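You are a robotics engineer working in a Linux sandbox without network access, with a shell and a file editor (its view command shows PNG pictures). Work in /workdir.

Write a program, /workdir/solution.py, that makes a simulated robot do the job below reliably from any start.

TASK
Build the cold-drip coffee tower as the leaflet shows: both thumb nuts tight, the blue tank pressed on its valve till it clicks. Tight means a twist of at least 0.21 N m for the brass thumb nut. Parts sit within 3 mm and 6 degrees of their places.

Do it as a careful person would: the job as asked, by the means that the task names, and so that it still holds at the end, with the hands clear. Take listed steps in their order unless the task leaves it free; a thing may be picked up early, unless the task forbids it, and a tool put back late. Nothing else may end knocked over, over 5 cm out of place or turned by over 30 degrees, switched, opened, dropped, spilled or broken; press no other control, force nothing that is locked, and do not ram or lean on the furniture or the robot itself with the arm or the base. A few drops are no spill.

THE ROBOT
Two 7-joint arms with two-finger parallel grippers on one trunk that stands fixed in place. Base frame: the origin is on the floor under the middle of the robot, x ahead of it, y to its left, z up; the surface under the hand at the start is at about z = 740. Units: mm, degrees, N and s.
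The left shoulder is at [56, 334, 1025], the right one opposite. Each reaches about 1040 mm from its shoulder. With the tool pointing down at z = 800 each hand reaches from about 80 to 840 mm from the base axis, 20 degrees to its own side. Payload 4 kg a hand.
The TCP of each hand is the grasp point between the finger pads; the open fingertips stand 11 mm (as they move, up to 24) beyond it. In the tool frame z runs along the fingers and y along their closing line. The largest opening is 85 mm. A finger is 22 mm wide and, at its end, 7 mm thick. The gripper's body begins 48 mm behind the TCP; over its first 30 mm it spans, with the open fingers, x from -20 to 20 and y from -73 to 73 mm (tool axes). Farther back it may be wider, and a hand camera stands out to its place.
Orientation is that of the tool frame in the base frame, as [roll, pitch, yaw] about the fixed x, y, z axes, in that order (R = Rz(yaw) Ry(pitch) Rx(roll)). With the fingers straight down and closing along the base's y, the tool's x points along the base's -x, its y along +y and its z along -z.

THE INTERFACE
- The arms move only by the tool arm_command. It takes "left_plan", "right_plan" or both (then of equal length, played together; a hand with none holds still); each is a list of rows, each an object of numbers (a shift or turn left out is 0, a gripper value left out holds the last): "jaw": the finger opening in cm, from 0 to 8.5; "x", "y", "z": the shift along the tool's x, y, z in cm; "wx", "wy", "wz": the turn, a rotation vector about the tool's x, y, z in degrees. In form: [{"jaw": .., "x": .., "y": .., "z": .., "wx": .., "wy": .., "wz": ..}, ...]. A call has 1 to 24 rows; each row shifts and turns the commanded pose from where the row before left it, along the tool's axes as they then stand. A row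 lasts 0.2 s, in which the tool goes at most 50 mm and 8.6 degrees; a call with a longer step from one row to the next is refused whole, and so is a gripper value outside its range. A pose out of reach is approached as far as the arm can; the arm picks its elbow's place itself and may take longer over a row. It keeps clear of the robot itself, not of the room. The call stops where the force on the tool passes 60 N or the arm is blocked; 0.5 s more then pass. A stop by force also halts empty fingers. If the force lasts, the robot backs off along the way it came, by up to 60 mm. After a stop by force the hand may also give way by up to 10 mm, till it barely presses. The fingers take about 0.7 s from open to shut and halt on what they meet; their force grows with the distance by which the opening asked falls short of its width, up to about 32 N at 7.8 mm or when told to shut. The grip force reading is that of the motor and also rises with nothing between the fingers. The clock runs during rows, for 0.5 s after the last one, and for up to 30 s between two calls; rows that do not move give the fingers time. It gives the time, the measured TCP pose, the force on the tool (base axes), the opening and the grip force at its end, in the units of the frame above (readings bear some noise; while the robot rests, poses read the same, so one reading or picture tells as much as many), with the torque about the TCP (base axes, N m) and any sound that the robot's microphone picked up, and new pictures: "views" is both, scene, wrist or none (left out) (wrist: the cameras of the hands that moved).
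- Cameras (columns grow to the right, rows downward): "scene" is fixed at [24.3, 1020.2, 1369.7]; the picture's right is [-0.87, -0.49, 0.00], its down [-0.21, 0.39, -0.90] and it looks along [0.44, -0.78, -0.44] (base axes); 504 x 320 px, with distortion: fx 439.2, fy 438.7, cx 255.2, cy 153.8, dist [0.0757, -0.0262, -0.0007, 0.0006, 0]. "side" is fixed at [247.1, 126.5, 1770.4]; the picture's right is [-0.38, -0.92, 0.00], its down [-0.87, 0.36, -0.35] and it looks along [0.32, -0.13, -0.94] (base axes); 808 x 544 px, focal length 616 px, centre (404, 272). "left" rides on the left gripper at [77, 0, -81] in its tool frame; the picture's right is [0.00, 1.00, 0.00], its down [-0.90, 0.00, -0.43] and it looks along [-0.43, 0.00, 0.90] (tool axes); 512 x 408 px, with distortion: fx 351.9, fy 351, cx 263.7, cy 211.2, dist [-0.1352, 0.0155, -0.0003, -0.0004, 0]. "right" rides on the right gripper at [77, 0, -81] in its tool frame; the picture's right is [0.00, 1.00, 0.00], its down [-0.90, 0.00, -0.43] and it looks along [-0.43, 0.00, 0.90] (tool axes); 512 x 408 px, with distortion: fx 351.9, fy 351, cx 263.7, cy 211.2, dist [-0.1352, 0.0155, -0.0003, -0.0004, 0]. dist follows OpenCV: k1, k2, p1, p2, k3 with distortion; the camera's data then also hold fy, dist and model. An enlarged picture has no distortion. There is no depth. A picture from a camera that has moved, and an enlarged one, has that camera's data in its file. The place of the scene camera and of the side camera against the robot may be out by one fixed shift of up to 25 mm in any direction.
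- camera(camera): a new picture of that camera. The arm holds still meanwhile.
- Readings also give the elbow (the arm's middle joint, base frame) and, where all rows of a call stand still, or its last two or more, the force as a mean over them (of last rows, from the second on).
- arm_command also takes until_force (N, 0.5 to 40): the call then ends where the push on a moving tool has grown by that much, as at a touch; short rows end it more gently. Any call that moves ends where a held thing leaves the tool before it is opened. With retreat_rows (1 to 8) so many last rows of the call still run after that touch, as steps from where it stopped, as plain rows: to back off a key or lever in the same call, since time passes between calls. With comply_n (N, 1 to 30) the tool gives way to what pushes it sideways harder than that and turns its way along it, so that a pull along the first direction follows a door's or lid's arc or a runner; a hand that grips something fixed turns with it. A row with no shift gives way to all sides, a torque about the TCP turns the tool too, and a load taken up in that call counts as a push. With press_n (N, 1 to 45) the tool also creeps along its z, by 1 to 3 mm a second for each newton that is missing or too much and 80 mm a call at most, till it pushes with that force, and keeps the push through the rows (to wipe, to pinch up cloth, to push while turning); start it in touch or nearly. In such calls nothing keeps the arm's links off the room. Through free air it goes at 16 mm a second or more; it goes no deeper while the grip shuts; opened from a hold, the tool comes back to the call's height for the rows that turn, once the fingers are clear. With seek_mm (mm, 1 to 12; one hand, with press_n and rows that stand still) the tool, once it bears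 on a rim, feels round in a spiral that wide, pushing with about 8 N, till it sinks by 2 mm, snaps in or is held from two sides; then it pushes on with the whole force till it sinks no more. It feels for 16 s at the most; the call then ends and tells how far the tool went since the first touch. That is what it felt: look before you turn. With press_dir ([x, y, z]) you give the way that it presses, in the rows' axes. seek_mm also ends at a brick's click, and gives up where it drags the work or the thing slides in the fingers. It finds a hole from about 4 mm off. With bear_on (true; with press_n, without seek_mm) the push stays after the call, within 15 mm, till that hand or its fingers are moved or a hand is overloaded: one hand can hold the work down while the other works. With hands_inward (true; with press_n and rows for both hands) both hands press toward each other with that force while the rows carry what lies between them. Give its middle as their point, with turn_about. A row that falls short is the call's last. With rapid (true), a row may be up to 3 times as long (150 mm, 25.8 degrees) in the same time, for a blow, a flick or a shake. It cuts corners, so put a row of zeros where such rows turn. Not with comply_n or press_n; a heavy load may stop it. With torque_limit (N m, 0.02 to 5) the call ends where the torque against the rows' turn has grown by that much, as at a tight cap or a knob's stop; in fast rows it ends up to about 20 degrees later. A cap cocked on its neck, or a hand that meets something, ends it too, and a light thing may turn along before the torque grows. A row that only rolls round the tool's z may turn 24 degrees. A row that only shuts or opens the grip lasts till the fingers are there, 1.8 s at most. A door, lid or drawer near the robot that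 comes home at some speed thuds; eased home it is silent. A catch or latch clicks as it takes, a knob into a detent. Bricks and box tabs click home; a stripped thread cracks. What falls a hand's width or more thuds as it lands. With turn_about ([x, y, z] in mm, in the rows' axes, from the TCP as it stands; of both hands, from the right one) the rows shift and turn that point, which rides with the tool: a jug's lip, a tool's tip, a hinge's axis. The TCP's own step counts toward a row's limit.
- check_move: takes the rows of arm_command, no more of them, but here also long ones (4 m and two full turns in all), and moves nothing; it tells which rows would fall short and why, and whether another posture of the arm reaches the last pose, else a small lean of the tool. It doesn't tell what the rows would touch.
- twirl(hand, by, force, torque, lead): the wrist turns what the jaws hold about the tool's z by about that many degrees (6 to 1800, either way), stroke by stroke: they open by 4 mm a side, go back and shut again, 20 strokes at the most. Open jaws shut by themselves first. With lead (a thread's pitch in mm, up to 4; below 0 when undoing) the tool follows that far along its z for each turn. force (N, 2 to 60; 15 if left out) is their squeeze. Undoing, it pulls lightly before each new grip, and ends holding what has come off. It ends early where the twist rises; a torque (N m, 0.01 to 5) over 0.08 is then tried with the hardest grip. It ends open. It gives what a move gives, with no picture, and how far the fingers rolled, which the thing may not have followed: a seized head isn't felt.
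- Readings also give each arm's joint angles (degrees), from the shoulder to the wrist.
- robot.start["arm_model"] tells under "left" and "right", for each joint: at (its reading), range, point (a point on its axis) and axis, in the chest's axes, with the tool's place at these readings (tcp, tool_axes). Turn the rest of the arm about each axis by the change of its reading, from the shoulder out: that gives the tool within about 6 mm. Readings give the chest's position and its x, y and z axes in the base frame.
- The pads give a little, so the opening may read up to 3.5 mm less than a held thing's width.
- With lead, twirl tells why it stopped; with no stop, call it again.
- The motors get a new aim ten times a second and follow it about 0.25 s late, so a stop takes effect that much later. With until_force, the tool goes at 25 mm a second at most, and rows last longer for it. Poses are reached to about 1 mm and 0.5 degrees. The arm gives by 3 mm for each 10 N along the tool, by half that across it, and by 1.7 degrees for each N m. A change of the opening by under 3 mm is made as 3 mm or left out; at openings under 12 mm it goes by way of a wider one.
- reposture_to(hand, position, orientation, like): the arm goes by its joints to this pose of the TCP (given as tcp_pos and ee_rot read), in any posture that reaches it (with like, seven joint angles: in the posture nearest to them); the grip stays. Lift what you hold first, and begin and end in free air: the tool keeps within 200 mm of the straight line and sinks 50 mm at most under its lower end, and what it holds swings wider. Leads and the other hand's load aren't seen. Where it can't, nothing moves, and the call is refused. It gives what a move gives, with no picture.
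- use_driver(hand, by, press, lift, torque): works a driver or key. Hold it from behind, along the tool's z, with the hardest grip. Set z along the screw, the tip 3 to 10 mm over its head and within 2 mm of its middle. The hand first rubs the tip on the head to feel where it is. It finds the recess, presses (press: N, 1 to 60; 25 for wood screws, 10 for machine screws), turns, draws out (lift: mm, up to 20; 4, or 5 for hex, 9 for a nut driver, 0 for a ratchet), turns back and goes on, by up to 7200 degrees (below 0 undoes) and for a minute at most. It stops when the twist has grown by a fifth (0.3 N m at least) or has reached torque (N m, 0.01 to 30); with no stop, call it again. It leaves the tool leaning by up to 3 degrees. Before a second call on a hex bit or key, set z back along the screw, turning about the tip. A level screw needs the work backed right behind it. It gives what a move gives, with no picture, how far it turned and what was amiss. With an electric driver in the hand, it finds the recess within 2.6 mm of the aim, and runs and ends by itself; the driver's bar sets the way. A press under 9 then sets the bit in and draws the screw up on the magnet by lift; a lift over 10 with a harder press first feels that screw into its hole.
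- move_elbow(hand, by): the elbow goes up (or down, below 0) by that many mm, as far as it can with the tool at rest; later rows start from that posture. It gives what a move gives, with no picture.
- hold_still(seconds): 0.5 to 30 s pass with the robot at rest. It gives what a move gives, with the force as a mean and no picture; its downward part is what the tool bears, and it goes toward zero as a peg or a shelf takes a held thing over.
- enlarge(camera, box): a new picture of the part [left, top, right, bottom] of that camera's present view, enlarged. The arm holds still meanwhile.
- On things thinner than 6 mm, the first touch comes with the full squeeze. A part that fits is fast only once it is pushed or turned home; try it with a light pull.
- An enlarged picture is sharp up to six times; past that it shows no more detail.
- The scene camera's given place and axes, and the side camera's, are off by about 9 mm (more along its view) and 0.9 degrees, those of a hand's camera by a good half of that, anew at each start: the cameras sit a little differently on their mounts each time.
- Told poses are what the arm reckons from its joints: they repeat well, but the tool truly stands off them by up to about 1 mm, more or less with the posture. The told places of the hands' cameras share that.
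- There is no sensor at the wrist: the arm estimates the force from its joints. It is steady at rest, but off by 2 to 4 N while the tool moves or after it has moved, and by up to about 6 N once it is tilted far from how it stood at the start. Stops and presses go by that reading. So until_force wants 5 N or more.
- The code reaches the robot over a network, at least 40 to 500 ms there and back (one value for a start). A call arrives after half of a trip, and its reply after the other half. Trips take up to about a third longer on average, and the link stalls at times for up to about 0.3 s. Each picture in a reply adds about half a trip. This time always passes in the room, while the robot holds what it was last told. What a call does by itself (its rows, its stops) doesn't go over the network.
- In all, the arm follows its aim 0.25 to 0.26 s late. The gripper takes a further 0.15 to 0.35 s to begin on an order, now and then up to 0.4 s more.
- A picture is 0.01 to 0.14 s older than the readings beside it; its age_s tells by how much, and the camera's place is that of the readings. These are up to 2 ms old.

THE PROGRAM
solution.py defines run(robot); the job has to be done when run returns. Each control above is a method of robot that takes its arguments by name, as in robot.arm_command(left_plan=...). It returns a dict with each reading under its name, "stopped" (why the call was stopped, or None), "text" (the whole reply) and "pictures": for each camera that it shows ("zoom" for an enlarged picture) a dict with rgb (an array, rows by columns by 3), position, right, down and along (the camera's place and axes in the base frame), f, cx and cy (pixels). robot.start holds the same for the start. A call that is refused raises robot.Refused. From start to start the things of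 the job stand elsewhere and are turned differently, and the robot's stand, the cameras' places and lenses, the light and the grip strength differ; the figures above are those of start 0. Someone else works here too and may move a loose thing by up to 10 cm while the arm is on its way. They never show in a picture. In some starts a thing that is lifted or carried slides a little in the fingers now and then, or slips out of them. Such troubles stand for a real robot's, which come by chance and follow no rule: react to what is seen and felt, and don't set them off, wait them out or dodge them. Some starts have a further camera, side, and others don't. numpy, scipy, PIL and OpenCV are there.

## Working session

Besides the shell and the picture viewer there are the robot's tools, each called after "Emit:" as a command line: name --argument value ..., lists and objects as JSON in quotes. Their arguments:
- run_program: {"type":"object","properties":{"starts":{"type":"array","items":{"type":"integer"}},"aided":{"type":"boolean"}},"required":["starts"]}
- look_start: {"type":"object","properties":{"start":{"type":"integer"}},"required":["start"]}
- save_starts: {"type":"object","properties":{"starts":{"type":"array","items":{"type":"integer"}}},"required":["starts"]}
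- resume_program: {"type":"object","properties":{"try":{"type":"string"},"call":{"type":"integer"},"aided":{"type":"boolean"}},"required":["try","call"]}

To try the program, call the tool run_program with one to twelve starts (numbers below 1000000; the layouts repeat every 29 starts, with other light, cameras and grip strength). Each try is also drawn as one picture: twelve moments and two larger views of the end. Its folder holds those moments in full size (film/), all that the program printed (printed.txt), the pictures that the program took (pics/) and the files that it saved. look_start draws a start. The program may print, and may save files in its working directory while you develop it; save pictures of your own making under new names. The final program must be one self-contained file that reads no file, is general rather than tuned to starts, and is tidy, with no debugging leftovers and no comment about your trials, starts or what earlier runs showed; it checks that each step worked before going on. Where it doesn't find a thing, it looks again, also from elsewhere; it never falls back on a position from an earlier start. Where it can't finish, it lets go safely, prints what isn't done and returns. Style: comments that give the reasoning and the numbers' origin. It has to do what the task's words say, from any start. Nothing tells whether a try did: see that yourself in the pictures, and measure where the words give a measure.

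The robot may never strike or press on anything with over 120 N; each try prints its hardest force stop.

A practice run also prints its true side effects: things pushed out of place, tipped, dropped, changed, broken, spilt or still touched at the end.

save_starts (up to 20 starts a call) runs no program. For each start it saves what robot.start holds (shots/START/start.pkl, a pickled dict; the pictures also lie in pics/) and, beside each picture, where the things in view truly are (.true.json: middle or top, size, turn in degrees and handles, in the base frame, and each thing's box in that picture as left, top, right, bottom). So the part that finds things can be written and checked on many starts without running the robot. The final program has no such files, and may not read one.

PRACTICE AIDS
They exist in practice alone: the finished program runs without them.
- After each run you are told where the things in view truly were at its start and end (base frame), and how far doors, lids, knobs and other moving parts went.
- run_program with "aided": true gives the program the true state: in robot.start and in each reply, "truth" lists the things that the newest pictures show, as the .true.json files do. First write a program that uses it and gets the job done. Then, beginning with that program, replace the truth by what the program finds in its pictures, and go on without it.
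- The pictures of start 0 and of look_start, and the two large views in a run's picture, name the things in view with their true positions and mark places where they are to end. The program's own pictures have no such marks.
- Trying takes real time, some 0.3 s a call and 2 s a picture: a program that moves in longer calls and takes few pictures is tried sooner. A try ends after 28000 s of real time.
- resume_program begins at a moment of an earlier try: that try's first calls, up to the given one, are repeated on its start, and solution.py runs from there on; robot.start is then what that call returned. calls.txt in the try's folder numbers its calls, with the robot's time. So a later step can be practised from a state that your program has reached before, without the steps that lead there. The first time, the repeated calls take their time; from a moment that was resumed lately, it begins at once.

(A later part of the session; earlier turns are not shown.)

View /workdir/runs/002_start0/pics/001_zoom.png

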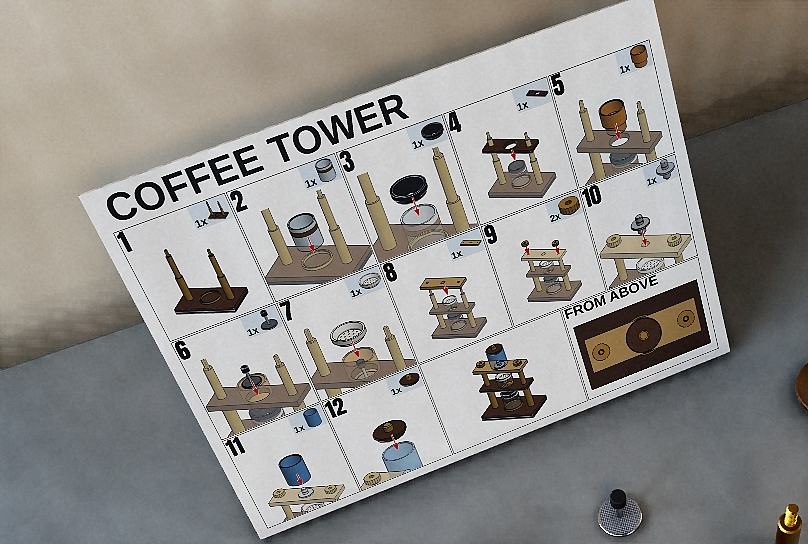

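View /workdir/runs/002_start0/pics/002_zoom.png

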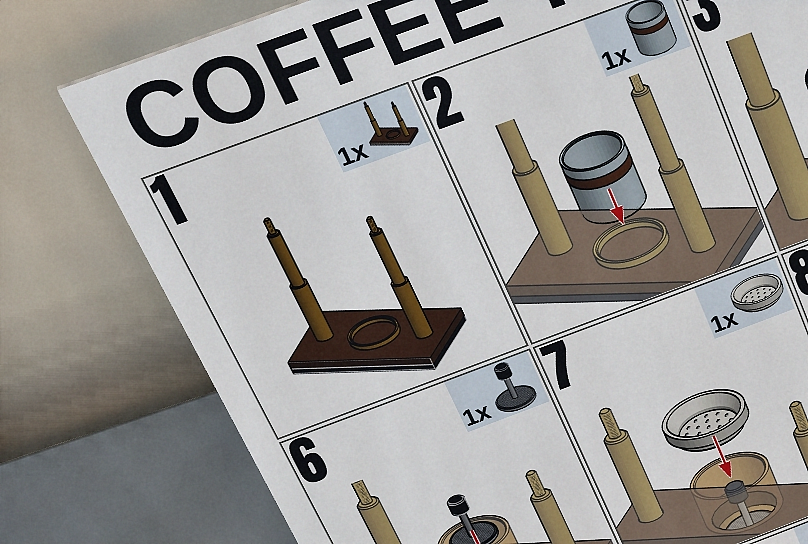

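View /workdir/runs/002_start0/pics/003_zoom.png

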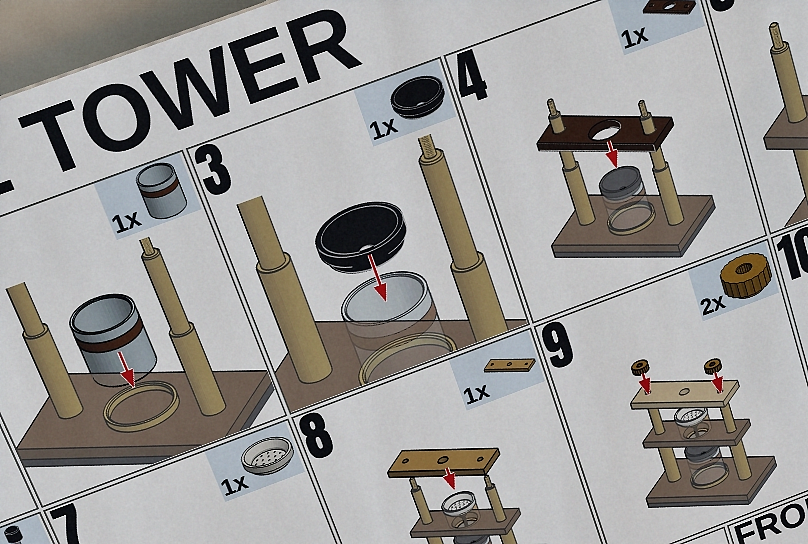

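View /workdir/runs/002_start0/film.png

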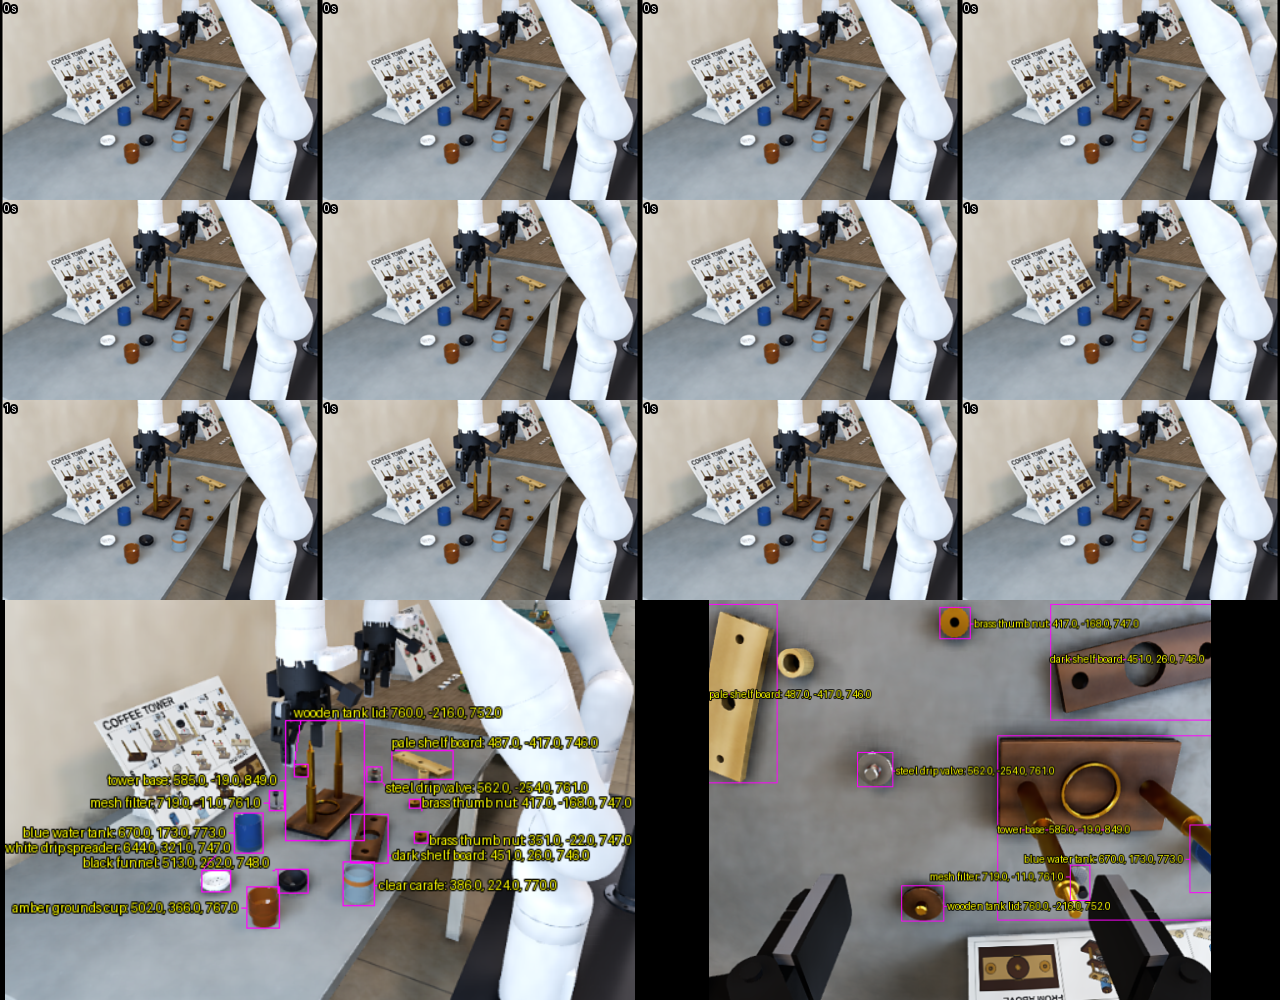

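View /workdir/runs/002_start0/pics/004_zoom.png

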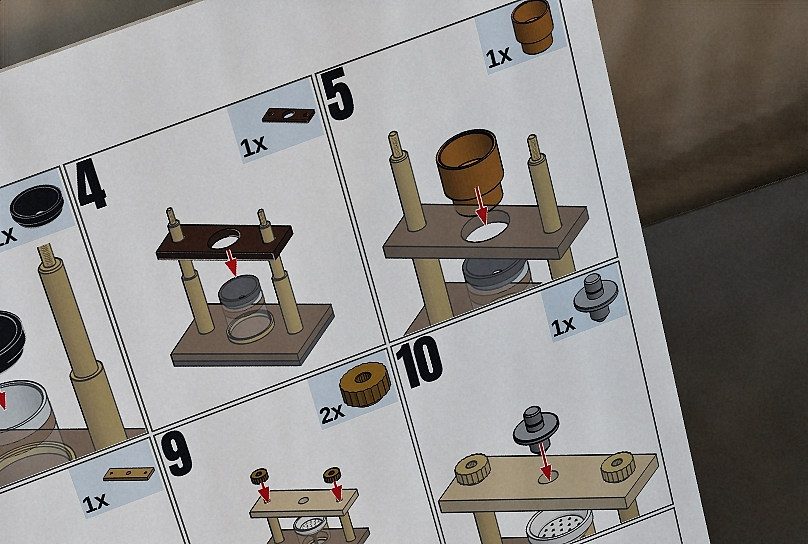

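View /workdir/runs/002_start0/pics/005_zoom.png

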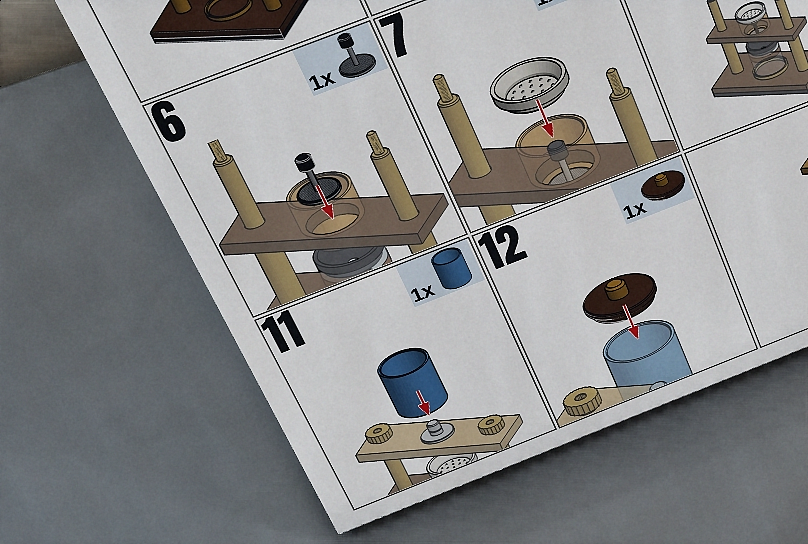

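View /workdir/runs/002_start0/pics/006_zoom.png

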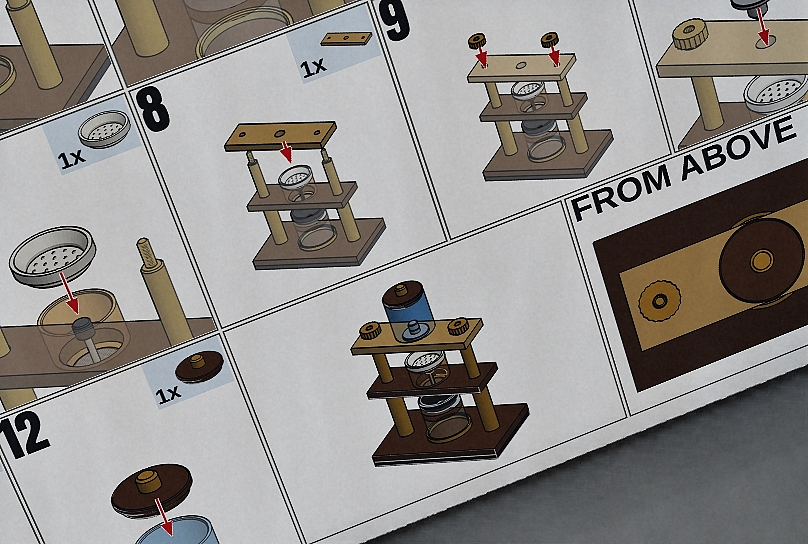

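View /workdir/runs/002_start0/pics/007_zoom.png

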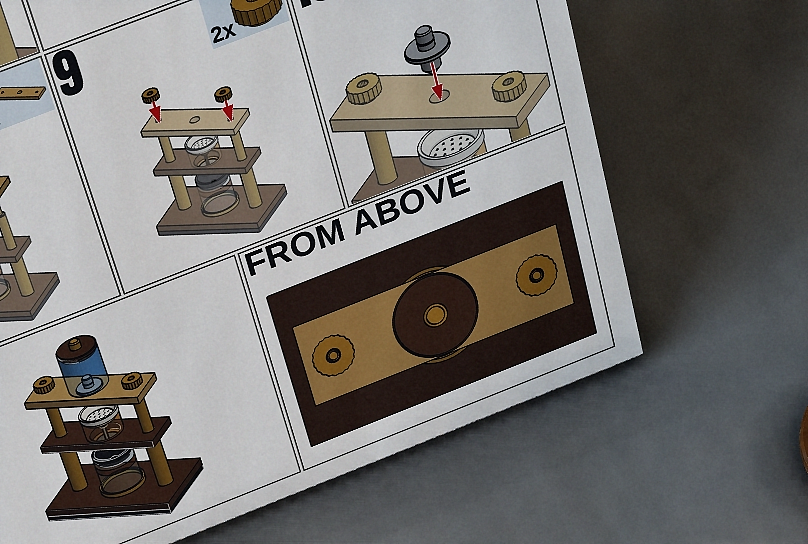

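```bash
cd /workdir && cat > show_truth.py <<'EOF'
import json,glob,sys,pickle,os
for s in sorted([int(x) for x in os.listdir('shots')]):
    T={}
    for f in glob.glob(f'shots/{s}/pics/*.true.json'):
        for t in json.load(open(f))['things']:
            T[(t['name'],tuple(t['centre']))]=t
    st=pickle.load(open(f'shots/{s}/start.pkl','rb'))
    print('== start',s, list(st['pictures'].keys()), st['left_tcp_pos'],st['right_tcp_pos'], st['chest position'], st['chest axes'][0])
    for k,t in sorted(T.items()):
        print('   ',t['name'],t['centre'],t['size'],t['yaw'],t['tilt'],t['foot_top_z'], {a:b for a,b in t.items() if a not in ('name','centre','size','yaw','tilt','foot_top_z','box')})
EOF
python3 show_truth.py | head -150
```

```text
== start 0 ['scene', 'right', 'left', 'side'] [458.1, 292.4, 1046.3] [521.3, -153.5, 1030.7] [0.1, -0.1, 1025.0] [1.0, 0.0004, 0.0]
    amber grounds cup [502.0, 366.0, 767.0] [54.0, 54.0, 54.0] -151.0 0 [740.0, 794.0] {}
    black funnel [513.0, 252.0, 748.0] [57.0, 57.0, 16.0] -127.0 0 [740.0, 756.0] {}
    blue water tank [670.0, 173.0, 773.0] [57.0, 57.0, 66.0] -41.0 0 [740.0, 806.0] {}
    brass thumb nut [351.0, -22.0, 747.0] [28.0, 28.0, 14.0] -124.0 0 [740.0, 754.0] {}
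    brass thumb nut [417.0, -168.0, 747.0] [28.0, 28.0, 14.0] 177.0 0 [740.0, 754.0] {}
    clear carafe [386.0, 224.0, 770.0] [57.0, 57.0, 60.0] 93.0 0 [740.0, 800.0] {}
    dark shelf board [451.0, 26.0, 746.0] [180.0, 58.0, 12.0] -74.0 0 [740.0, 752.0] {}
    mesh filter [719.0, -11.0, 761.0] [36.0, 36.0, 41.0] 171.0 0 [740.0, 781.0] {}
    pale shelf board [487.0, -417.0, 746.0] [180.0, 58.0, 12.0] -23.0 0 [740.0, 752.0] {}
    steel drip valve [562.0, -254.0, 761.0] [38.0, 38.0, 42.0] 50.0 0 [740.0, 782.0] {}
    tower base [585.0, -19.0, 849.0] [200.0, 110.0, 218.0] -89.0 0 [740.0, 958.0] {}
    white drip spreader [644.0, 321.0, 747.0] [56.0, 56.0, 15.0] 113.0 0 [740.0, 755.0] {}
    wooden tank lid [760.0, -216.0, 752.0] [57.0, 57.0, 24.0] 39.0 0 [740.0, 764.0] {}
== start 1 ['scene', 'right', 'left', 'side'] [442.2, 126.2, 1084.7] [450.8, -303.6, 1054.6] [0.2, -0.1, 1024.9] [1.0, 0.0004, 0.0]
    amber grounds cup [556.0, 310.0, 767.0] [54.0, 54.0, 54.0] 171.0 0 [740.0, 794.0] {}
    black funnel [465.0, 48.0, 748.0] [57.0, 57.0, 16.0] 38.0 0 [740.0, 756.0] {}
    blue water tank [519.0, -300.0, 773.0] [57.0, 57.0, 66.0] -140.0 0 [740.0, 806.0] {}
    brass thumb nut [520.0, -97.0, 747.0] [28.0, 28.0, 14.0] -78.0 0 [740.0, 754.0] {}
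    brass thumb nut [598.0, -62.0, 747.0] [28.0, 28.0, 14.0] -24.0 0 [740.0, 754.0] {}
    clear carafe [801.0, 9.0, 770.0] [57.0, 57.0, 60.0] 87.0 0 [740.0, 800.0] {}
    dark shelf board [734.0, 131.0, 746.0] [180.0, 58.0, 12.0] -161.0 0 [740.0, 752.0] {}
    mesh filter [705.0, 296.0, 761.0] [36.0, 36.0, 41.0] -161.0 0 [740.0, 781.0] {}
    pale shelf board [613.0, -501.0, 746.0] [180.0, 58.0, 12.0] -3.0 0 [740.0, 752.0] {}
    steel drip valve [567.0, -394.0, 761.0] [38.0, 38.0, 42.0] -153.0 0 [740.0, 782.0] {}
    tower base [685.0, -262.0, 849.0] [200.0, 110.0, 218.0] 96.0 0 [740.0, 958.0] {}
    white drip spreader [571.0, 142.0, 747.0] [56.0, 56.0, 15.0] 41.0 0 [740.0, 755.0] {}
    wooden tank lid [716.0, -66.0, 752.0] [57.0, 57.0, 24.0] -101.0 0 [740.0, 764.0] {}
== start 2 ['scene', 'right', 'left', 'side'] [488.6, 237.7, 1063.3] [417.0, -193.5, 1073.2] [-0.1, -0.0, 1024.7] [1.0, 0.0004, 0.0]
    amber grounds cup [736.0, 33.0, 767.0] [54.0, 54.0, 54.0] 9.0 0 [740.0, 794.0] {}
    black funnel [438.0, 160.0, 748.0] [57.0, 57.0, 16.0] -136.0 0 [740.0, 756.0] {}
    blue water tank [674.0, -226.0, 773.0] [57.0, 57.0, 66.0] 0.0 0 [740.0, 806.0] {}
    brass thumb nut [394.0, -105.0, 747.0] [28.0, 28.0, 14.0] 145.0 0 [740.0, 754.0] {}
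    brass thumb nut [747.0, -283.0, 747.0] [28.0, 28.0, 14.0] -55.0 0 [740.0, 754.0] {}
    clear carafe [612.0, 89.0, 770.0] [57.0, 57.0, 60.0] -109.0 0 [740.0, 800.0] {}
    dark shelf board [441.0, 350.0, 746.0] [180.0, 58.0, 12.0] -55.0 0 [740.0, 752.0] {}
    mesh filter [672.0, 412.0, 761.0] [36.0, 36.0, 41.0] -87.0 0 [740.0, 781.0] {}
    pale shelf board [561.0, -243.0, 746.0] [180.0, 58.0, 12.0] -94.0 0 [740.0, 752.0] {}
    steel drip valve [651.0, -344.0, 761.0] [38.0, 38.0, 42.0] 80.0 0 [740.0, 782.0] {}
    tower base [562.0, -55.0, 849.0] [200.0, 110.0, 218.0] -178.0 0 [740.0, 958.0] {}
    white drip spreader [740.0, 234.0, 747.0] [56.0, 56.0, 15.0] 143.0 0 [740.0, 755.0] {}
    wooden tank lid [733.0, -68.0, 752.0] [57.0, 57.0, 24.0] -115.0 0 [740.0, 764.0] {}
== start 3 ['scene', 'right', 'left', 'side'] [479.2, 256.0, 1045.3] [444.5, -119.3, 1062.8] [0.1, 0.0, 1024.7] [1.0, 0.0004, 0.0]
    amber grounds cup [511.0, 88.0, 767.0] [54.0, 54.0, 54.0] -23.0 0 [740.0, 794.0] {}
    black funnel [530.0, 402.0, 748.0] [57.0, 57.0, 16.0] -78.0 0 [740.0, 756.0] {}
    blue water tank [719.0, -121.0, 773.0] [57.0, 57.0, 66.0] -32.0 0 [740.0, 806.0] {}
    brass thumb nut [485.0, -34.0, 747.0] [28.0, 28.0, 14.0] 82.0 0 [740.0, 754.0] {}
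    brass thumb nut [603.0, -246.0, 747.0] [28.0, 28.0, 14.0] 35.0 0 [740.0, 754.0] {}
    clear carafe [519.0, 274.0, 770.0] [57.0, 57.0, 60.0] 103.0 0 [740.0, 800.0] {}
    dark shelf board [674.0, 449.0, 746.0] [180.0, 58.0, 12.0] -104.0 0 [740.0, 752.0] {}
    mesh filter [821.0, 296.0, 761.0] [36.0, 36.0, 41.0] -82.0 0 [740.0, 781.0] {}
    pale shelf board [562.0, -76.0, 746.0] [180.0, 58.0, 12.0] -98.0 0 [740.0, 752.0] {}
    steel drip valve [773.0, -309.0, 761.0] [38.0, 38.0, 42.0] 127.0 0 [740.0, 782.0] {}
    tower base [695.0, 56.0, 849.0] [200.0, 110.0, 218.0] -100.0 0 [740.0, 958.0] {}
    white drip spreader [673.0, 246.0, 747.0] [56.0, 56.0, 15.0] -157.0 0 [740.0, 755.0] {}
    wooden tank lid [687.0, -231.0, 752.0] [57.0, 57.0, 24.0] 29.0 0 [740.0, 764.0] {}
== start 4 ['scene', 'right', 'left', 'side'] [478.4, 258.1, 1076.7] [411.3, -205.6, 1091.7] [-0.2, -0.0, 1024.7] [1.0, 0.0004, 0.0]
    amber grounds cup [703.0, 89.0, 767.0] [54.0, 54.0, 54.0] -38.0 0 [740.0, 794.0] {}
    black funnel [796.0, 382.0, 748.0] [57.0, 57.0, 16.0] 123.0 0 [740.0, 756.0] {}
    blue water tank [657.0, -169.0, 773.0] [57.0, 57.0, 66.0] 172.0 0 [740.0, 806.0] {}
    brass thumb nut [421.0, -366.0, 747.0] [28.0, 28.0, 14.0] -7.0 0 [740.0, 754.0] {}
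    brass thumb nut [470.0, -346.0, 747.0] [28.0, 28.0, 14.0] -7.0 0 [740.0, 754.0] {}
    clear carafe [586.0, 114.0, 770.0] [57.0, 57.0, 60.0] 2.0 0 [740.0, 800.0] {}
    dark shelf board [547.0, 285.0, 746.0] [180.0, 58.0, 12.0] 66.0 0 [740.0, 752.0] {}
    mesh filter [676.0, -52.0, 761.0] [36.0, 36.0, 41.0] -156.0 0 [740.0, 781.0] {}
    pale shelf board [702.0, -317.0, 746.0] [180.0, 58.0, 12.0] -94.0 0 [740.0, 752.0] {}
    steel drip valve [594.0, -344.0, 761.0] [38.0, 38.0, 42.0] 45.0 0 [740.0, 782.0] {}
    tower base [520.0, -47.0, 849.0] [200.0, 110.0, 218.0] -71.0 0 [740.0, 958.0] {}
    white drip spreader [719.0, 200.0, 747.0] [56.0, 56.0, 15.0] 30.0 0 [740.0, 755.0] {}
    wooden tank lid [460.0, -237.0, 752.0] [57.0, 57.0, 24.0] -52.0 0 [740.0, 764.0] {}
== start 5 ['scene', 'right', 'left', 'side'] [451.7, 86.8, 1027.5] [448.7, -305.4, 1041.7] [-0.1, -0.2, 1024.8] [1.0, 0.0004, 0.0]
    amber grounds cup [526.0, 236.0, 767.0] [54.0, 54.0, 54.0] -177.0 0 [740.0, 794.0] {}
    black funnel [541.0, 9.0, 748.0] [57.0, 57.0, 16.0] 120.0 0 [740.0, 756.0] {}
    blue water tank [707.0, -580.0, 773.0] [57.0, 57.0, 66.0] -176.0 0 [740.0, 806.0] {}
    brass thumb nut [587.0, -366.0, 747.0] [28.0, 28.0, 14.0] -19.0 0 [740.0, 754.0] {}
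    brass thumb nut [594.0, -123.0, 747.0] [28.0, 28.0, 14.0] 96.0 0 [740.0, 754.0] {}
    clear carafe [838.0, 141.0, 770.0] [57.0, 57.0, 60.0] -10.0 0 [740.0, 800.0] {}
    dark shelf board [695.0, 179.0, 746.0] [180.0, 58.0, 12.0] -22.0 0 [740.0, 752.0] {}
    mesh filter [472.0, 130.0, 761.0] [36.0, 36.0, 41.0] -81.0 0 [740.0, 781.0] {}
    pale shelf board [802.0, -294.0, 746.0] [180.0, 58.0, 12.0] -96.0 0 [740.0, 752.0] {}
    steel drip valve [527.0, -234.0, 761.0] [38.0, 38.0, 42.0] 20.0 0 [740.0, 782.0] {}
    tower base [729.0, -75.0, 849.0] [200.0, 110.0, 218.0] 180.0 0 [740.0, 958.0] {}
    white drip spreader [634.0, 69.0, 747.0] [56.0, 56.0, 15.0] -78.0 0 [740.0, 755.0] {}
    wooden tank lid [691.0, -353.0, 752.0] [57.0, 57.0, 24.0] 132.0 0 [740.0, 764.0] {}
== start 6 ['scene', 'right', 'left', 'side'] [492.5, 231.4, 1028.6] [496.5, -220.7, 1017.6] [-0.0, 0.0, 1024.8] [1.0, 0.0, 0.0]
    amber grounds cup [405.0, 60.0, 767.0] [54.0, 54.0, 54.0] 96.0 0 [740.0, 794.0] {}
    black funnel [471.0, 247.0, 748.0] [57.0, 57.0, 16.0] 84.0 0 [740.0, 756.0] {}
    blue water tank [460.0, -373.0, 773.0] [57.0, 57.0, 66.0] -121.0 0 [740.0, 806.0] {}
    brass thumb nut [378.0, -78.0, 747.0] [28.0, 28.0, 14.0] 99.0 0 [740.0, 754.0] {}
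    brass thumb nut [391.0, -5.0, 747.0] [28.0, 28.0, 14.0] -75.0 0 [740.0, 754.0] {}
    clear carafe [487.0, 72.0, 770.0] [57.0, 57.0, 60.0] -180.0 0 [740.0, 800.0] {}
    dark shelf board [572.0, 210.0, 746.0] [180.0, 58.0, 12.0] -101.0 0 [740.0, 752.0] {}
    mesh filter [701.0, 210.0, 761.0] [36.0, 36.0, 41.0] -84.0 0 [740.0, 781.0] {}
    pale shelf board [548.0, -226.0, 746.0] [180.0, 58.0, 12.0] -146.0 0 [740.0, 752.0] {}
    steel drip valve [632.0, -353.0, 761.0] [38.0, 38.0, 42.0] -74.0 0 [740.0, 782.0] {}
    tower base [648.0, -9.0, 849.0] [200.0, 110.0, 218.0] -152.0 0 [740.0, 958.0] {}
    white drip spreader [713.0, 294.0, 747.0] [56.0, 56.0, 15.0] -145.0 0 [740.0, 755.0] {}
    wooden tank lid [472.0, -83.0, 752.0] [57.0, 57.0, 24.0] -75.0 0 [740.0, 764.0] {}
== start 7 ['scene', 'right', 'left', 'side'] [373.6, 44.7, 1038.2] [396.2, -233.9, 1107.6] [0.1, -0.1, 1024.8] [1.0, 0.0004, 0.0]
    amber grounds cup [617.0, 88.0, 767.0] [54.0, 54.0, 54.0] -118.0 0 [740.0, 794.0] {}
    black funnel [468.0, 106.0, 748.0] [57.0, 57.0, 16.0] -19.0 0 [740.0, 756.0] {}
    blue water tank [632.0, -242.0, 773.0] [57.0, 57.0, 66.0] 71.0 0 [740.0, 806.0] {}
    brass thumb nut [375.0, -246.0, 747.0] [28.0, 28.0, 14.0] -1.0 0 [740.0, 754.0] {}
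    brass thumb nut [387.0, -308.0, 747.0] [28.0, 28.0, 14.0] -94.0 0 [740.0, 754.0] {}
    clear carafe [571.0, -12.0, 770.0] [57.0, 57.0, 60.0] -58.0 0 [740.0, 800.0] {}
    dark shelf board [712.0, -62.0, 746.0] [180.0, 58.0, 12.0] 57.0 0 [740.0, 752.0] {}
    mesh filter [469.0, 215.0, 761.0] [36.0, 36.0, 41.0] -2.0 0 [740.0, 781.0] {}
    pale shelf board [501.0, -335.0, 746.0] [180.0, 58.0, 12.0] 83.0 0 [740.0, 752.0] {}
    steel drip valve [713.0, -341.0, 761.0] [38.0, 38.0, 42.0] -86.0 0 [740.0, 782.0] {}
    tower base [472.0, -130.0, 849.0] [200.0, 110.0, 218.0] 3.0 0 [740.0, 958.0] {}
    white drip spreader [498.0, 307.0, 747.0] [56.0, 56.0, 15.0] -144.0 0 [740.0, 755.0] {}
    wooden tank lid [575.0, -520.0, 752.0] [57.0, 57.0, 24.0] 107.0 0 [740.0, 764.0] {}
== start 8 ['scene', 'right', 'left', 'side'] [465.7, 279.9, 1009.2] [524.1, -142.4, 1036.3] [0.1, -0.0, 1024.8] [1.0, 0.0004, 0.0]
    amber grounds cup [716.0, -152.0, 767.0] [54.0, 54.0, 54.0] -63.0 0 [740.0, 794.0] {}
    black funnel [514.0, 156.0, 748.0] [57.0, 57.0, 16.0] 164.0 0 [740.0, 756.0] {}
    blue water tank [732.0, 49.0, 773.0] [57.0, 57.0, 66.0] 87.0 0 [740.0, 806.0] {}
    brass thumb nut [477.0, -94.0, 747.0] [28.0, 28.0, 14.0] -2.0 0 [740.0, 754.0] {}
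    brass thumb nut [691.0, -19.0, 747.0] [28.0, 28.0, 14.0] 59.0 0 [740.0, 754.0] {}
    clear carafe [498.0, 334.0, 770.0] [57.0, 57.0, 60.0] 152.0 0 [740.0, 800.0] {}
    dark shelf board [621.0, 199.0, 746.0] [180.0, 58.0, 12.0] -98.0 0 [740.0, 752.0] {}
    mesh filter [716.0, 257.0, 761.0] [36.0, 36.0, 41.0] -130.0 0 [740.0, 781.0] {}
    pale shelf board [557.0, -268.0, 746.0] [180.0, 58.0, 12.0] -122.0 0 [740.0, 752.0] {}
    steel drip valve [442.0, -237.0, 761.0] [38.0, 38.0, 42.0] 120.0 0 [740.0, 782.0] {}
    tower base [592.0, -21.0, 849.0] [200.0, 110.0, 218.0] -93.0 0 [740.0, 958.0] {}
    white drip spreader [670.0, 379.0, 747.0] [56.0, 56.0, 15.0] 179.0 0 [740.0, 755.0] {}
    wooden tank lid [728.0, -291.0, 752.0] [57.0, 57.0, 24.0] -67.0 0 [740.0, 764.0] {}
== start 9 ['scene', 'right', 'left', 'side'] [441.5, 130.2, 1099.4] [458.0, -292.5, 1090.8] [0.0, -0.1, 1024.8] [1.0, 0.0004, 0.0]
    amber grounds cup [675.0, 284.0, 767.0] [54.0, 54.0, 54.0] -27.0 0 [740.0, 794.0] {}
    black funnel [728.0, 458.0, 748.0] [57.0, 57.0, 16.0] -112.0 0 [740.0, 756.0] {}
    blue water tank [538.0, -422.0, 773.0] [57.0, 57.0, 66.0] -134.0 0 [740.0, 806.0] {}
    brass thumb nut [455.0, -27.0, 747.0] [28.0, 28.0, 14.0] -40.0 0 [740.0, 754.0] {}
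    brass thumb nut [468.0, -229.0, 747.0] [28.0, 28.0, 14.0] 77.0 0 [740.0, 754.0] {}
    clear carafe [427.0, 61.0, 770.0] [57.0, 57.0, 60.0] -87.0 0 [740.0, 800.0] {}
    dark shelf board [552.0, 423.0, 746.0] [180.0, 58.0, 12.0] 105.0 0 [740.0, 752.0] {}
    mesh filter [749.0, 136.0, 761.0] [36.0, 36.0, 41.0] 150.0 0 [740.0, 781.0] {}
    pale shelf board [735.0, -210.0, 746.0] [180.0, 58.0, 12.0] -166.0 0 [740.0, 752.0] {}
    steel drip valve [388.0, -336.0, 761.0] [38.0, 38.0, 42.0] -128.0 0 [740.0, 782.0] {}
    tower base [617.0, -44.0, 849.0] [200.0, 110.0, 218.0] 10.0 0 [740.0, 958.0] {}
    white drip spreader [553.0, 104.0, 747.0] [56.0, 56.0, 15.0] -149.0 0 [740.0, 755.0] {}
    wooden tank lid [656.0, -397.0, 752.0] [57.0, 57.0, 24.0] 2.0 0 [740.0, 764.0] {}
== start 10 ['scene', 'right', 'left', 'side'] [485.3, 244.6, 1018.4] [426.2, -172.8, 1063.3] [0.0, 0.1, 1024.7] [1.0, 0.0004, 0.0]
    amber grounds cup [402.0, -61.0, 767.0] [54.0, 54.0, 54.0] -24.0 0 [740.0, 794.0] {}
    black funnel [437.0, 176.0, 748.0] [57.0, 57.0, 16.0] -118.0 0 [740.0, 756.0] {}
    blue water tank [698.0, 122.0, 773.0] [57.0, 57.0, 66.0] -142.0 0 [740.0, 806.0] {}
    brass thumb nut [529.0, -109.0, 747.0] [28.0, 28.0, 14.0] 164.0 0 [740.0, 754.0] {}
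    brass thumb nut [707.0, -380.0, 747.0] [28.0, 28.0, 14.0] -109.0 0 [740.0, 754.0] {}
    clear carafe [411.0, -209.0, 770.0] [57.0, 57.0, 60.0] -174.0 0 [740.0, 800.0] {}
    dark shelf board [583.0, 90.0, 746.0] [180.0, 58.0, 12.0] 84.0 0 [740.0, 752.0] {}
    mesh filter [719.0, 381.0, 761.0] [36.0, 36.0, 41.0] -115.0 0 [740.0, 781.0] {}
    pale shelf board [537.0, -421.0, 746.0] [180.0, 58.0, 12.0] -138.0 0 [740.0, 752.0] {}Traceback (most recent call last):
  File "/workdir/show_truth.py", line 10, in <module>
    print('   ',t['name'],t['centre'],t['size'],t['yaw'],t['tilt'],t['foot_top_z'], {a:b for a,b in t.items() if a not in ('name','centre','size','yaw','tilt','foot_top_z','box')})
    ~~~~~^^^^^^^^^^^^^^^^^^^^^^^^^^^^^^^^^^^^^^^^^^^^^^^^^^^^^^^^^^^^^^^^^^^^^^^^^^^^^^^^^^^^^^^^^^^^^^^^^^^^^^^^^^^^^^^^^^^^^^^^^^^^^^^^^^^^^^^^^^^^^^^^^^^^^^^^^^^^^^^^^^^^^^^^^^^
BrokenPipeError: [Errno 32] Broken pipe
```

```bash
cd /workdir && cat > mont.py <<'EOF'
import sys, pickle, numpy as np, cv2
def montage(ims, cols, out, scale=1.0):
    h=max(i.shape[0] for i in ims); w=max(i.shape[1] for i in ims)
    rows=(len(ims)+cols-1)//cols
    M=np.zeros((rows*h,cols*w,3),np.uint8)
    for k,i in enumerate(ims):
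        M[(k//cols)*h:(k//cols)*h+i.shape[0],(k%cols)*w:(k%cols)*w+i.shape[1]]=i
    if scale!=1: M=cv2.resize(M,None,fx=scale,fy=scale,interpolation=cv2.INTER_AREA)
    cv2.imwrite(out,M[:,:,::-1])
if __name__=='__main__':
    for cam in ['scene','side','left','right']:
        ims=[]
        for s in range(20):
            st=pickle.load(open(f'shots/{s}/start.pkl','rb'))
            if cam in st['pictures']:
                im=st['pictures'][cam]['rgb'].copy()
                cv2.putText(im,str(s),(5,25),0,0.8,(255,0,0),2)
                ims.append(im)
        print(cam,len(ims),[i.shape for i in ims])
        montage(ims,4,f'pics/m_{cam}.png',0.6 if cam=='side' else 0.9)
EOF
python3 mont.py; python3 - <<'EOF'
import pickle,json,glob,numpy as np
P={}
for s in range(20):
    st=pickle.load(open(f'/workdir/shots/{s}/start.pkl','rb'))
    T={}
    for f in glob.glob(f'/workdir/shots/{s}/pics/*.true.json'):
        for t in json.load(open(f))['things']:
            T[(t['name'],tuple(t['centre']))]=t
    for t in T.values(): P.setdefault(t['name'],[]).append(t['centre']+[t['foot_top_z'][0]]+t['size'])
    b=[t for t in T.values() if t['name']=='tower base'][0]
    print(s,len(T),b['centre'],b['yaw'],st['left_tcp_pos'],st['right_tcp_pos'],st['left_ee_rot'],st['pictures']['scene']['position'],st['pictures'].get('side',{}).get('position'),st['pictures']['left']['f'],st['pictures']['left']['rgb'].shape)
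for k,v in P.items():
    v=np.array(v); print(k,v.min(0),v.max(0))
print(st['pictures']['left'].keys())
EOF
```

```text
scene 20 [(320, 504, 3), (320, 504, 3), (320, 504, 3), (320, 504, 3), (320, 504, 3), (320, 504, 3), (320, 504, 3), (320, 504, 3), (320, 504, 3), (320, 504, 3), (320, 504, 3), (320, 504, 3), (320, 504, 3), (320, 504, 3), (320, 504, 3), (320, 504, 3), (320, 504, 3), (320, 504, 3), (320, 504, 3), (320, 504, 3)]
side 20 [(544, 808, 3), (544, 808, 3), (544, 808, 3), (544, 808, 3), (544, 808, 3), (544, 808, 3), (544, 808, 3), (544, 808, 3), (544, 808, 3), (544, 808, 3), (544, 808, 3), (544, 808, 3), (544, 808, 3), (544, 808, 3), (544, 808, 3), (544, 808, 3), (544, 808, 3), (544, 808, 3), (544, 808, 3), (544, 808, 3)]
left 20 [(408, 512, 3), (408, 512, 3), (408, 512, 3), (408, 512, 3), (408, 512, 3), (408, 512, 3), (408, 512, 3), (408, 512, 3), (408, 512, 3), (408, 512, 3), (408, 512, 3), (408, 512, 3), (408, 512, 3), (408, 512, 3), (408, 512, 3), (408, 512, 3), (408, 512, 3), (408, 512, 3), (408, 512, 3), (408, 512, 3)]
right 20 [(408, 512, 3), (408, 512, 3), (408, 512, 3), (408, 512, 3), (408, 512, 3), (408, 512, 3), (408, 512, 3), (408, 512, 3), (408, 512, 3), (408, 512, 3), (408, 512, 3), (408, 512, 3), (408, 512, 3), (408, 512, 3), (408, 512, 3), (408, 512, 3), (408, 512, 3), (408, 512, 3), (408, 512, 3), (408, 512, 3)]
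0 13 [585.0, -19.0, 849.0] -89.0 [458.1, 292.4, 1046.3] [521.3, -153.5, 1030.7] [179.9, 0.0, -179.9] [  24.3 1020.2 1369.7] [ 247.1  126.5 1770.4] 351.9 (408, 512, 3)
1 13 [685.0, -262.0, 849.0] 96.0 [442.2, 126.2, 1084.7] [450.8, -303.6, 1054.6] [-180.0, 0.0, 180.0] [ 105.2 -805.  1106.6] [ 715.6  -60.4 1820.1] 351.9 (408, 512, 3)
2 13 [562.0, -55.0, 849.0] -178.0 [488.6, 237.7, 1063.3] [417.0, -193.5, 1073.2] [-180.0, 0.0, -179.9] [ 118.   795.7 1146.2] [ 360.5 -132.6 1781. ] 351.9 (408, 512, 3)
3 13 [695.0, 56.0, 849.0] -100.0 [479.2, 256.0, 1045.3] [444.5, -119.3, 1062.8] [-179.9, 0.1, 180.0] [   1.3  684.  1054.1] [ 789.7  110.8 1819.1] 351.9 (408, 512, 3)
4 13 [520.0, -47.0, 849.0] -71.0 [478.4, 258.1, 1076.7] [411.3, -205.6, 1091.7] [-180.0, 0.0, -179.9] [  22.4 -694.7 1206. ] [ 407.5 -290.2 1785.3] 351.9 (408, 512, 3)
5 13 [729.0, -75.0, 849.0] 180.0 [451.7, 86.8, 1027.5] [448.7, -305.4, 1041.7] [180.0, 0.0, -179.9] [   29.4 -1223.4  1184.1] [ 442.2 -437.4 1762.3] 351.9 (408, 512, 3)
6 13 [648.0, -9.0, 849.0] -152.0 [492.5, 231.4, 1028.6] [496.5, -220.7, 1017.6] [-179.9, 0.1, -179.8] [   19.6 -1103.8  1175. ] [ 169.6 -100.5 2079.7] 351.9 (408, 512, 3)
7 13 [472.0, -130.0, 849.0] 3.0 [373.6, 44.7, 1038.2] [396.2, -233.9, 1107.6] [-180.0, 0.0, -179.9] [ 241.8  696.  1281.6] [ 378.2    5.1 1832.2] 351.9 (408, 512, 3)
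8 13 [592.0, -21.0, 849.0] -93.0 [465.7, 279.9, 1009.2] [524.1, -142.4, 1036.3] [180.0, 0.0, -180.0] [ 237.1 -685.9 1203.2] [ 380.3  125.5 1737.4] 351.9 (408, 512, 3)
9 13 [617.0, -44.0, 849.0] 10.0 [441.5, 130.2, 1099.4] [458.0, -292.5, 1090.8] [180.0, 0.0, -179.8] [ 155.4 -789.2 1143.9] [ 556.   101.5 1867.7] 351.9 (408, 512, 3)
10 13 [593.0, -240.0, 849.0] 12.0 [485.3, 244.6, 1018.4] [426.2, -172.8, 1063.3] [180.0, 0.0, -179.9] [  91.3 -776.1 1252.6] [ 887.6  -40.5 1779. ] 351.9 (408, 512, 3)
11 13 [492.0, -81.0, 849.0] 84.0 [450.6, 94.4, 1058.8] [483.5, -248.4, 1066.2] [-180.0, 0.0, -179.9] [ 131.5 -828.8 1079.3] [ 621.3   -5.1 1778.8] 351.9 (408, 512, 3)
12 13 [564.0, -34.0, 849.0] -174.0 [404.7, 218.2, 1103.3] [438.4, -138.1, 1090.1] [-179.9, 0.1, 180.0] [ 375.2  881.6 1200.9] [ 653.2  315.9 1777.9] 351.9 (408, 512, 3)
13 13 [635.0, 8.0, 849.0] -90.0 [503.1, 205.3, 1012.3] [413.0, -202.5, 1106.4] [180.0, 0.0, -180.0] [  -40.4 -1146.5  1159. ] [ 368.7  -19.5 1803.7] 351.9 (408, 512, 3)
14 13 [633.0, -43.0, 849.0] -101.0 [422.9, 179.2, 1102.2] [432.3, -156.5, 1066.1] [-179.9, -0.2, -179.9] [ 104.1  572.1 1056.3] [ 754.9   12.9 1760.9] 351.9 (408, 512, 3)
15 13 [595.0, -107.0, 849.0] 85.0 [452.7, 84.0, 1044.0] [461.7, -286.3, 1035.0] [180.0, 0.1, 179.9] [ 354.8 -955.1 1223.8] [ 437.1 -176.6 1794.4] 351.9 (408, 512, 3)
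16 13 [412.0, -13.0, 849.0] 103.0 [494.2, 367.7, 1000.1] [447.8, -101.9, 1065.1] [-180.0, 0.0, 179.9] [ 185.4 -775.3 1059.2] [ 629.4   15.1 2181.3] 351.9 (408, 512, 3)
17 13 [662.0, 28.0, 849.0] 3.0 [486.7, 242.4, 1073.9] [444.0, -121.5, 1101.2] [179.9, 0.1, 179.9] [ 178.   887.  1098.9] [ 805.3   26.4 1766.3] 351.9 (408, 512, 3)
18 13 [635.0, 5.0, 849.0] 66.0 [492.2, 230.2, 1033.1] [488.3, -239.1, 1072.5] [-180.0, 0.1, -180.0] [ 176.5  676.8 1068.7] [ 295.1  -80.6 1787.2] 351.9 (408, 512, 3)
19 13 [557.0, -62.0, 849.0] -97.0 [473.8, 266.0, 1016.2] [486.2, -243.5, 1072.5] [-180.0, 0.0, -179.9] [ 169.8  660.4 1106.5] [ 215.1  -35.7 1751. ] 351.9 (408, 512, 3)
tower base [ 412. -262.  849.  740.  200.  110.  218.] [729.  56. 849. 740. 200. 110. 218.]
clear carafe [ 386. -209.  770.  740.   57.   57.   60.] [838. 334. 770. 740.  57.  57.  60.]
black funnel [418. -22. 748. 740.  57.  57.  16.] [796. 458. 748. 740.  57.  57.  16.]
dark shelf board [441. -62. 746. 740. 180.  58.  12.] [734. 449. 746. 740. 180.  58.  12.]
amber grounds cup [ 402. -243.  767.  740.   54.   54.   54.] [780. 366. 767. 740.  54.  54.  54.]
mesh filter [378. -85. 761. 740.  36.  36.  41.] [930. 480. 761. 740.  36.  36.  41.]
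white drip spreader [495.  49. 747. 740.  56.  56.  15.] [822. 390. 747. 740.  56.  56.  15.]
pale shelf board [ 455. -501.  746.  740.  180.   58.   12.] [802. -76. 746. 740. 180.  58.  12.]
steel drip valve [ 388. -510.  761.  740.   38.   38.   42.] [ 773. -168.  761.  740.   38.   38.   42.]
wooden tank lid [ 415. -520.  752.  740.   57.   57.   24.] [760.  74. 752. 740.  57.  57.  24.]
brass thumb nut [ 351. -531.  747.  740.   28.   28.   14.] [822.  79. 747. 740.  28.  28.  14.]
blue water tank [ 431. -580.  773.  740.   57.   57.   66.] [834. 173. 773. 740.  57.  57.  66.]
dict_keys(['position', 'right', 'down', 'along', 'f', 'cx', 'cy', 'fy', 'dist', 'model', 'age_s', 'rgb'])
```

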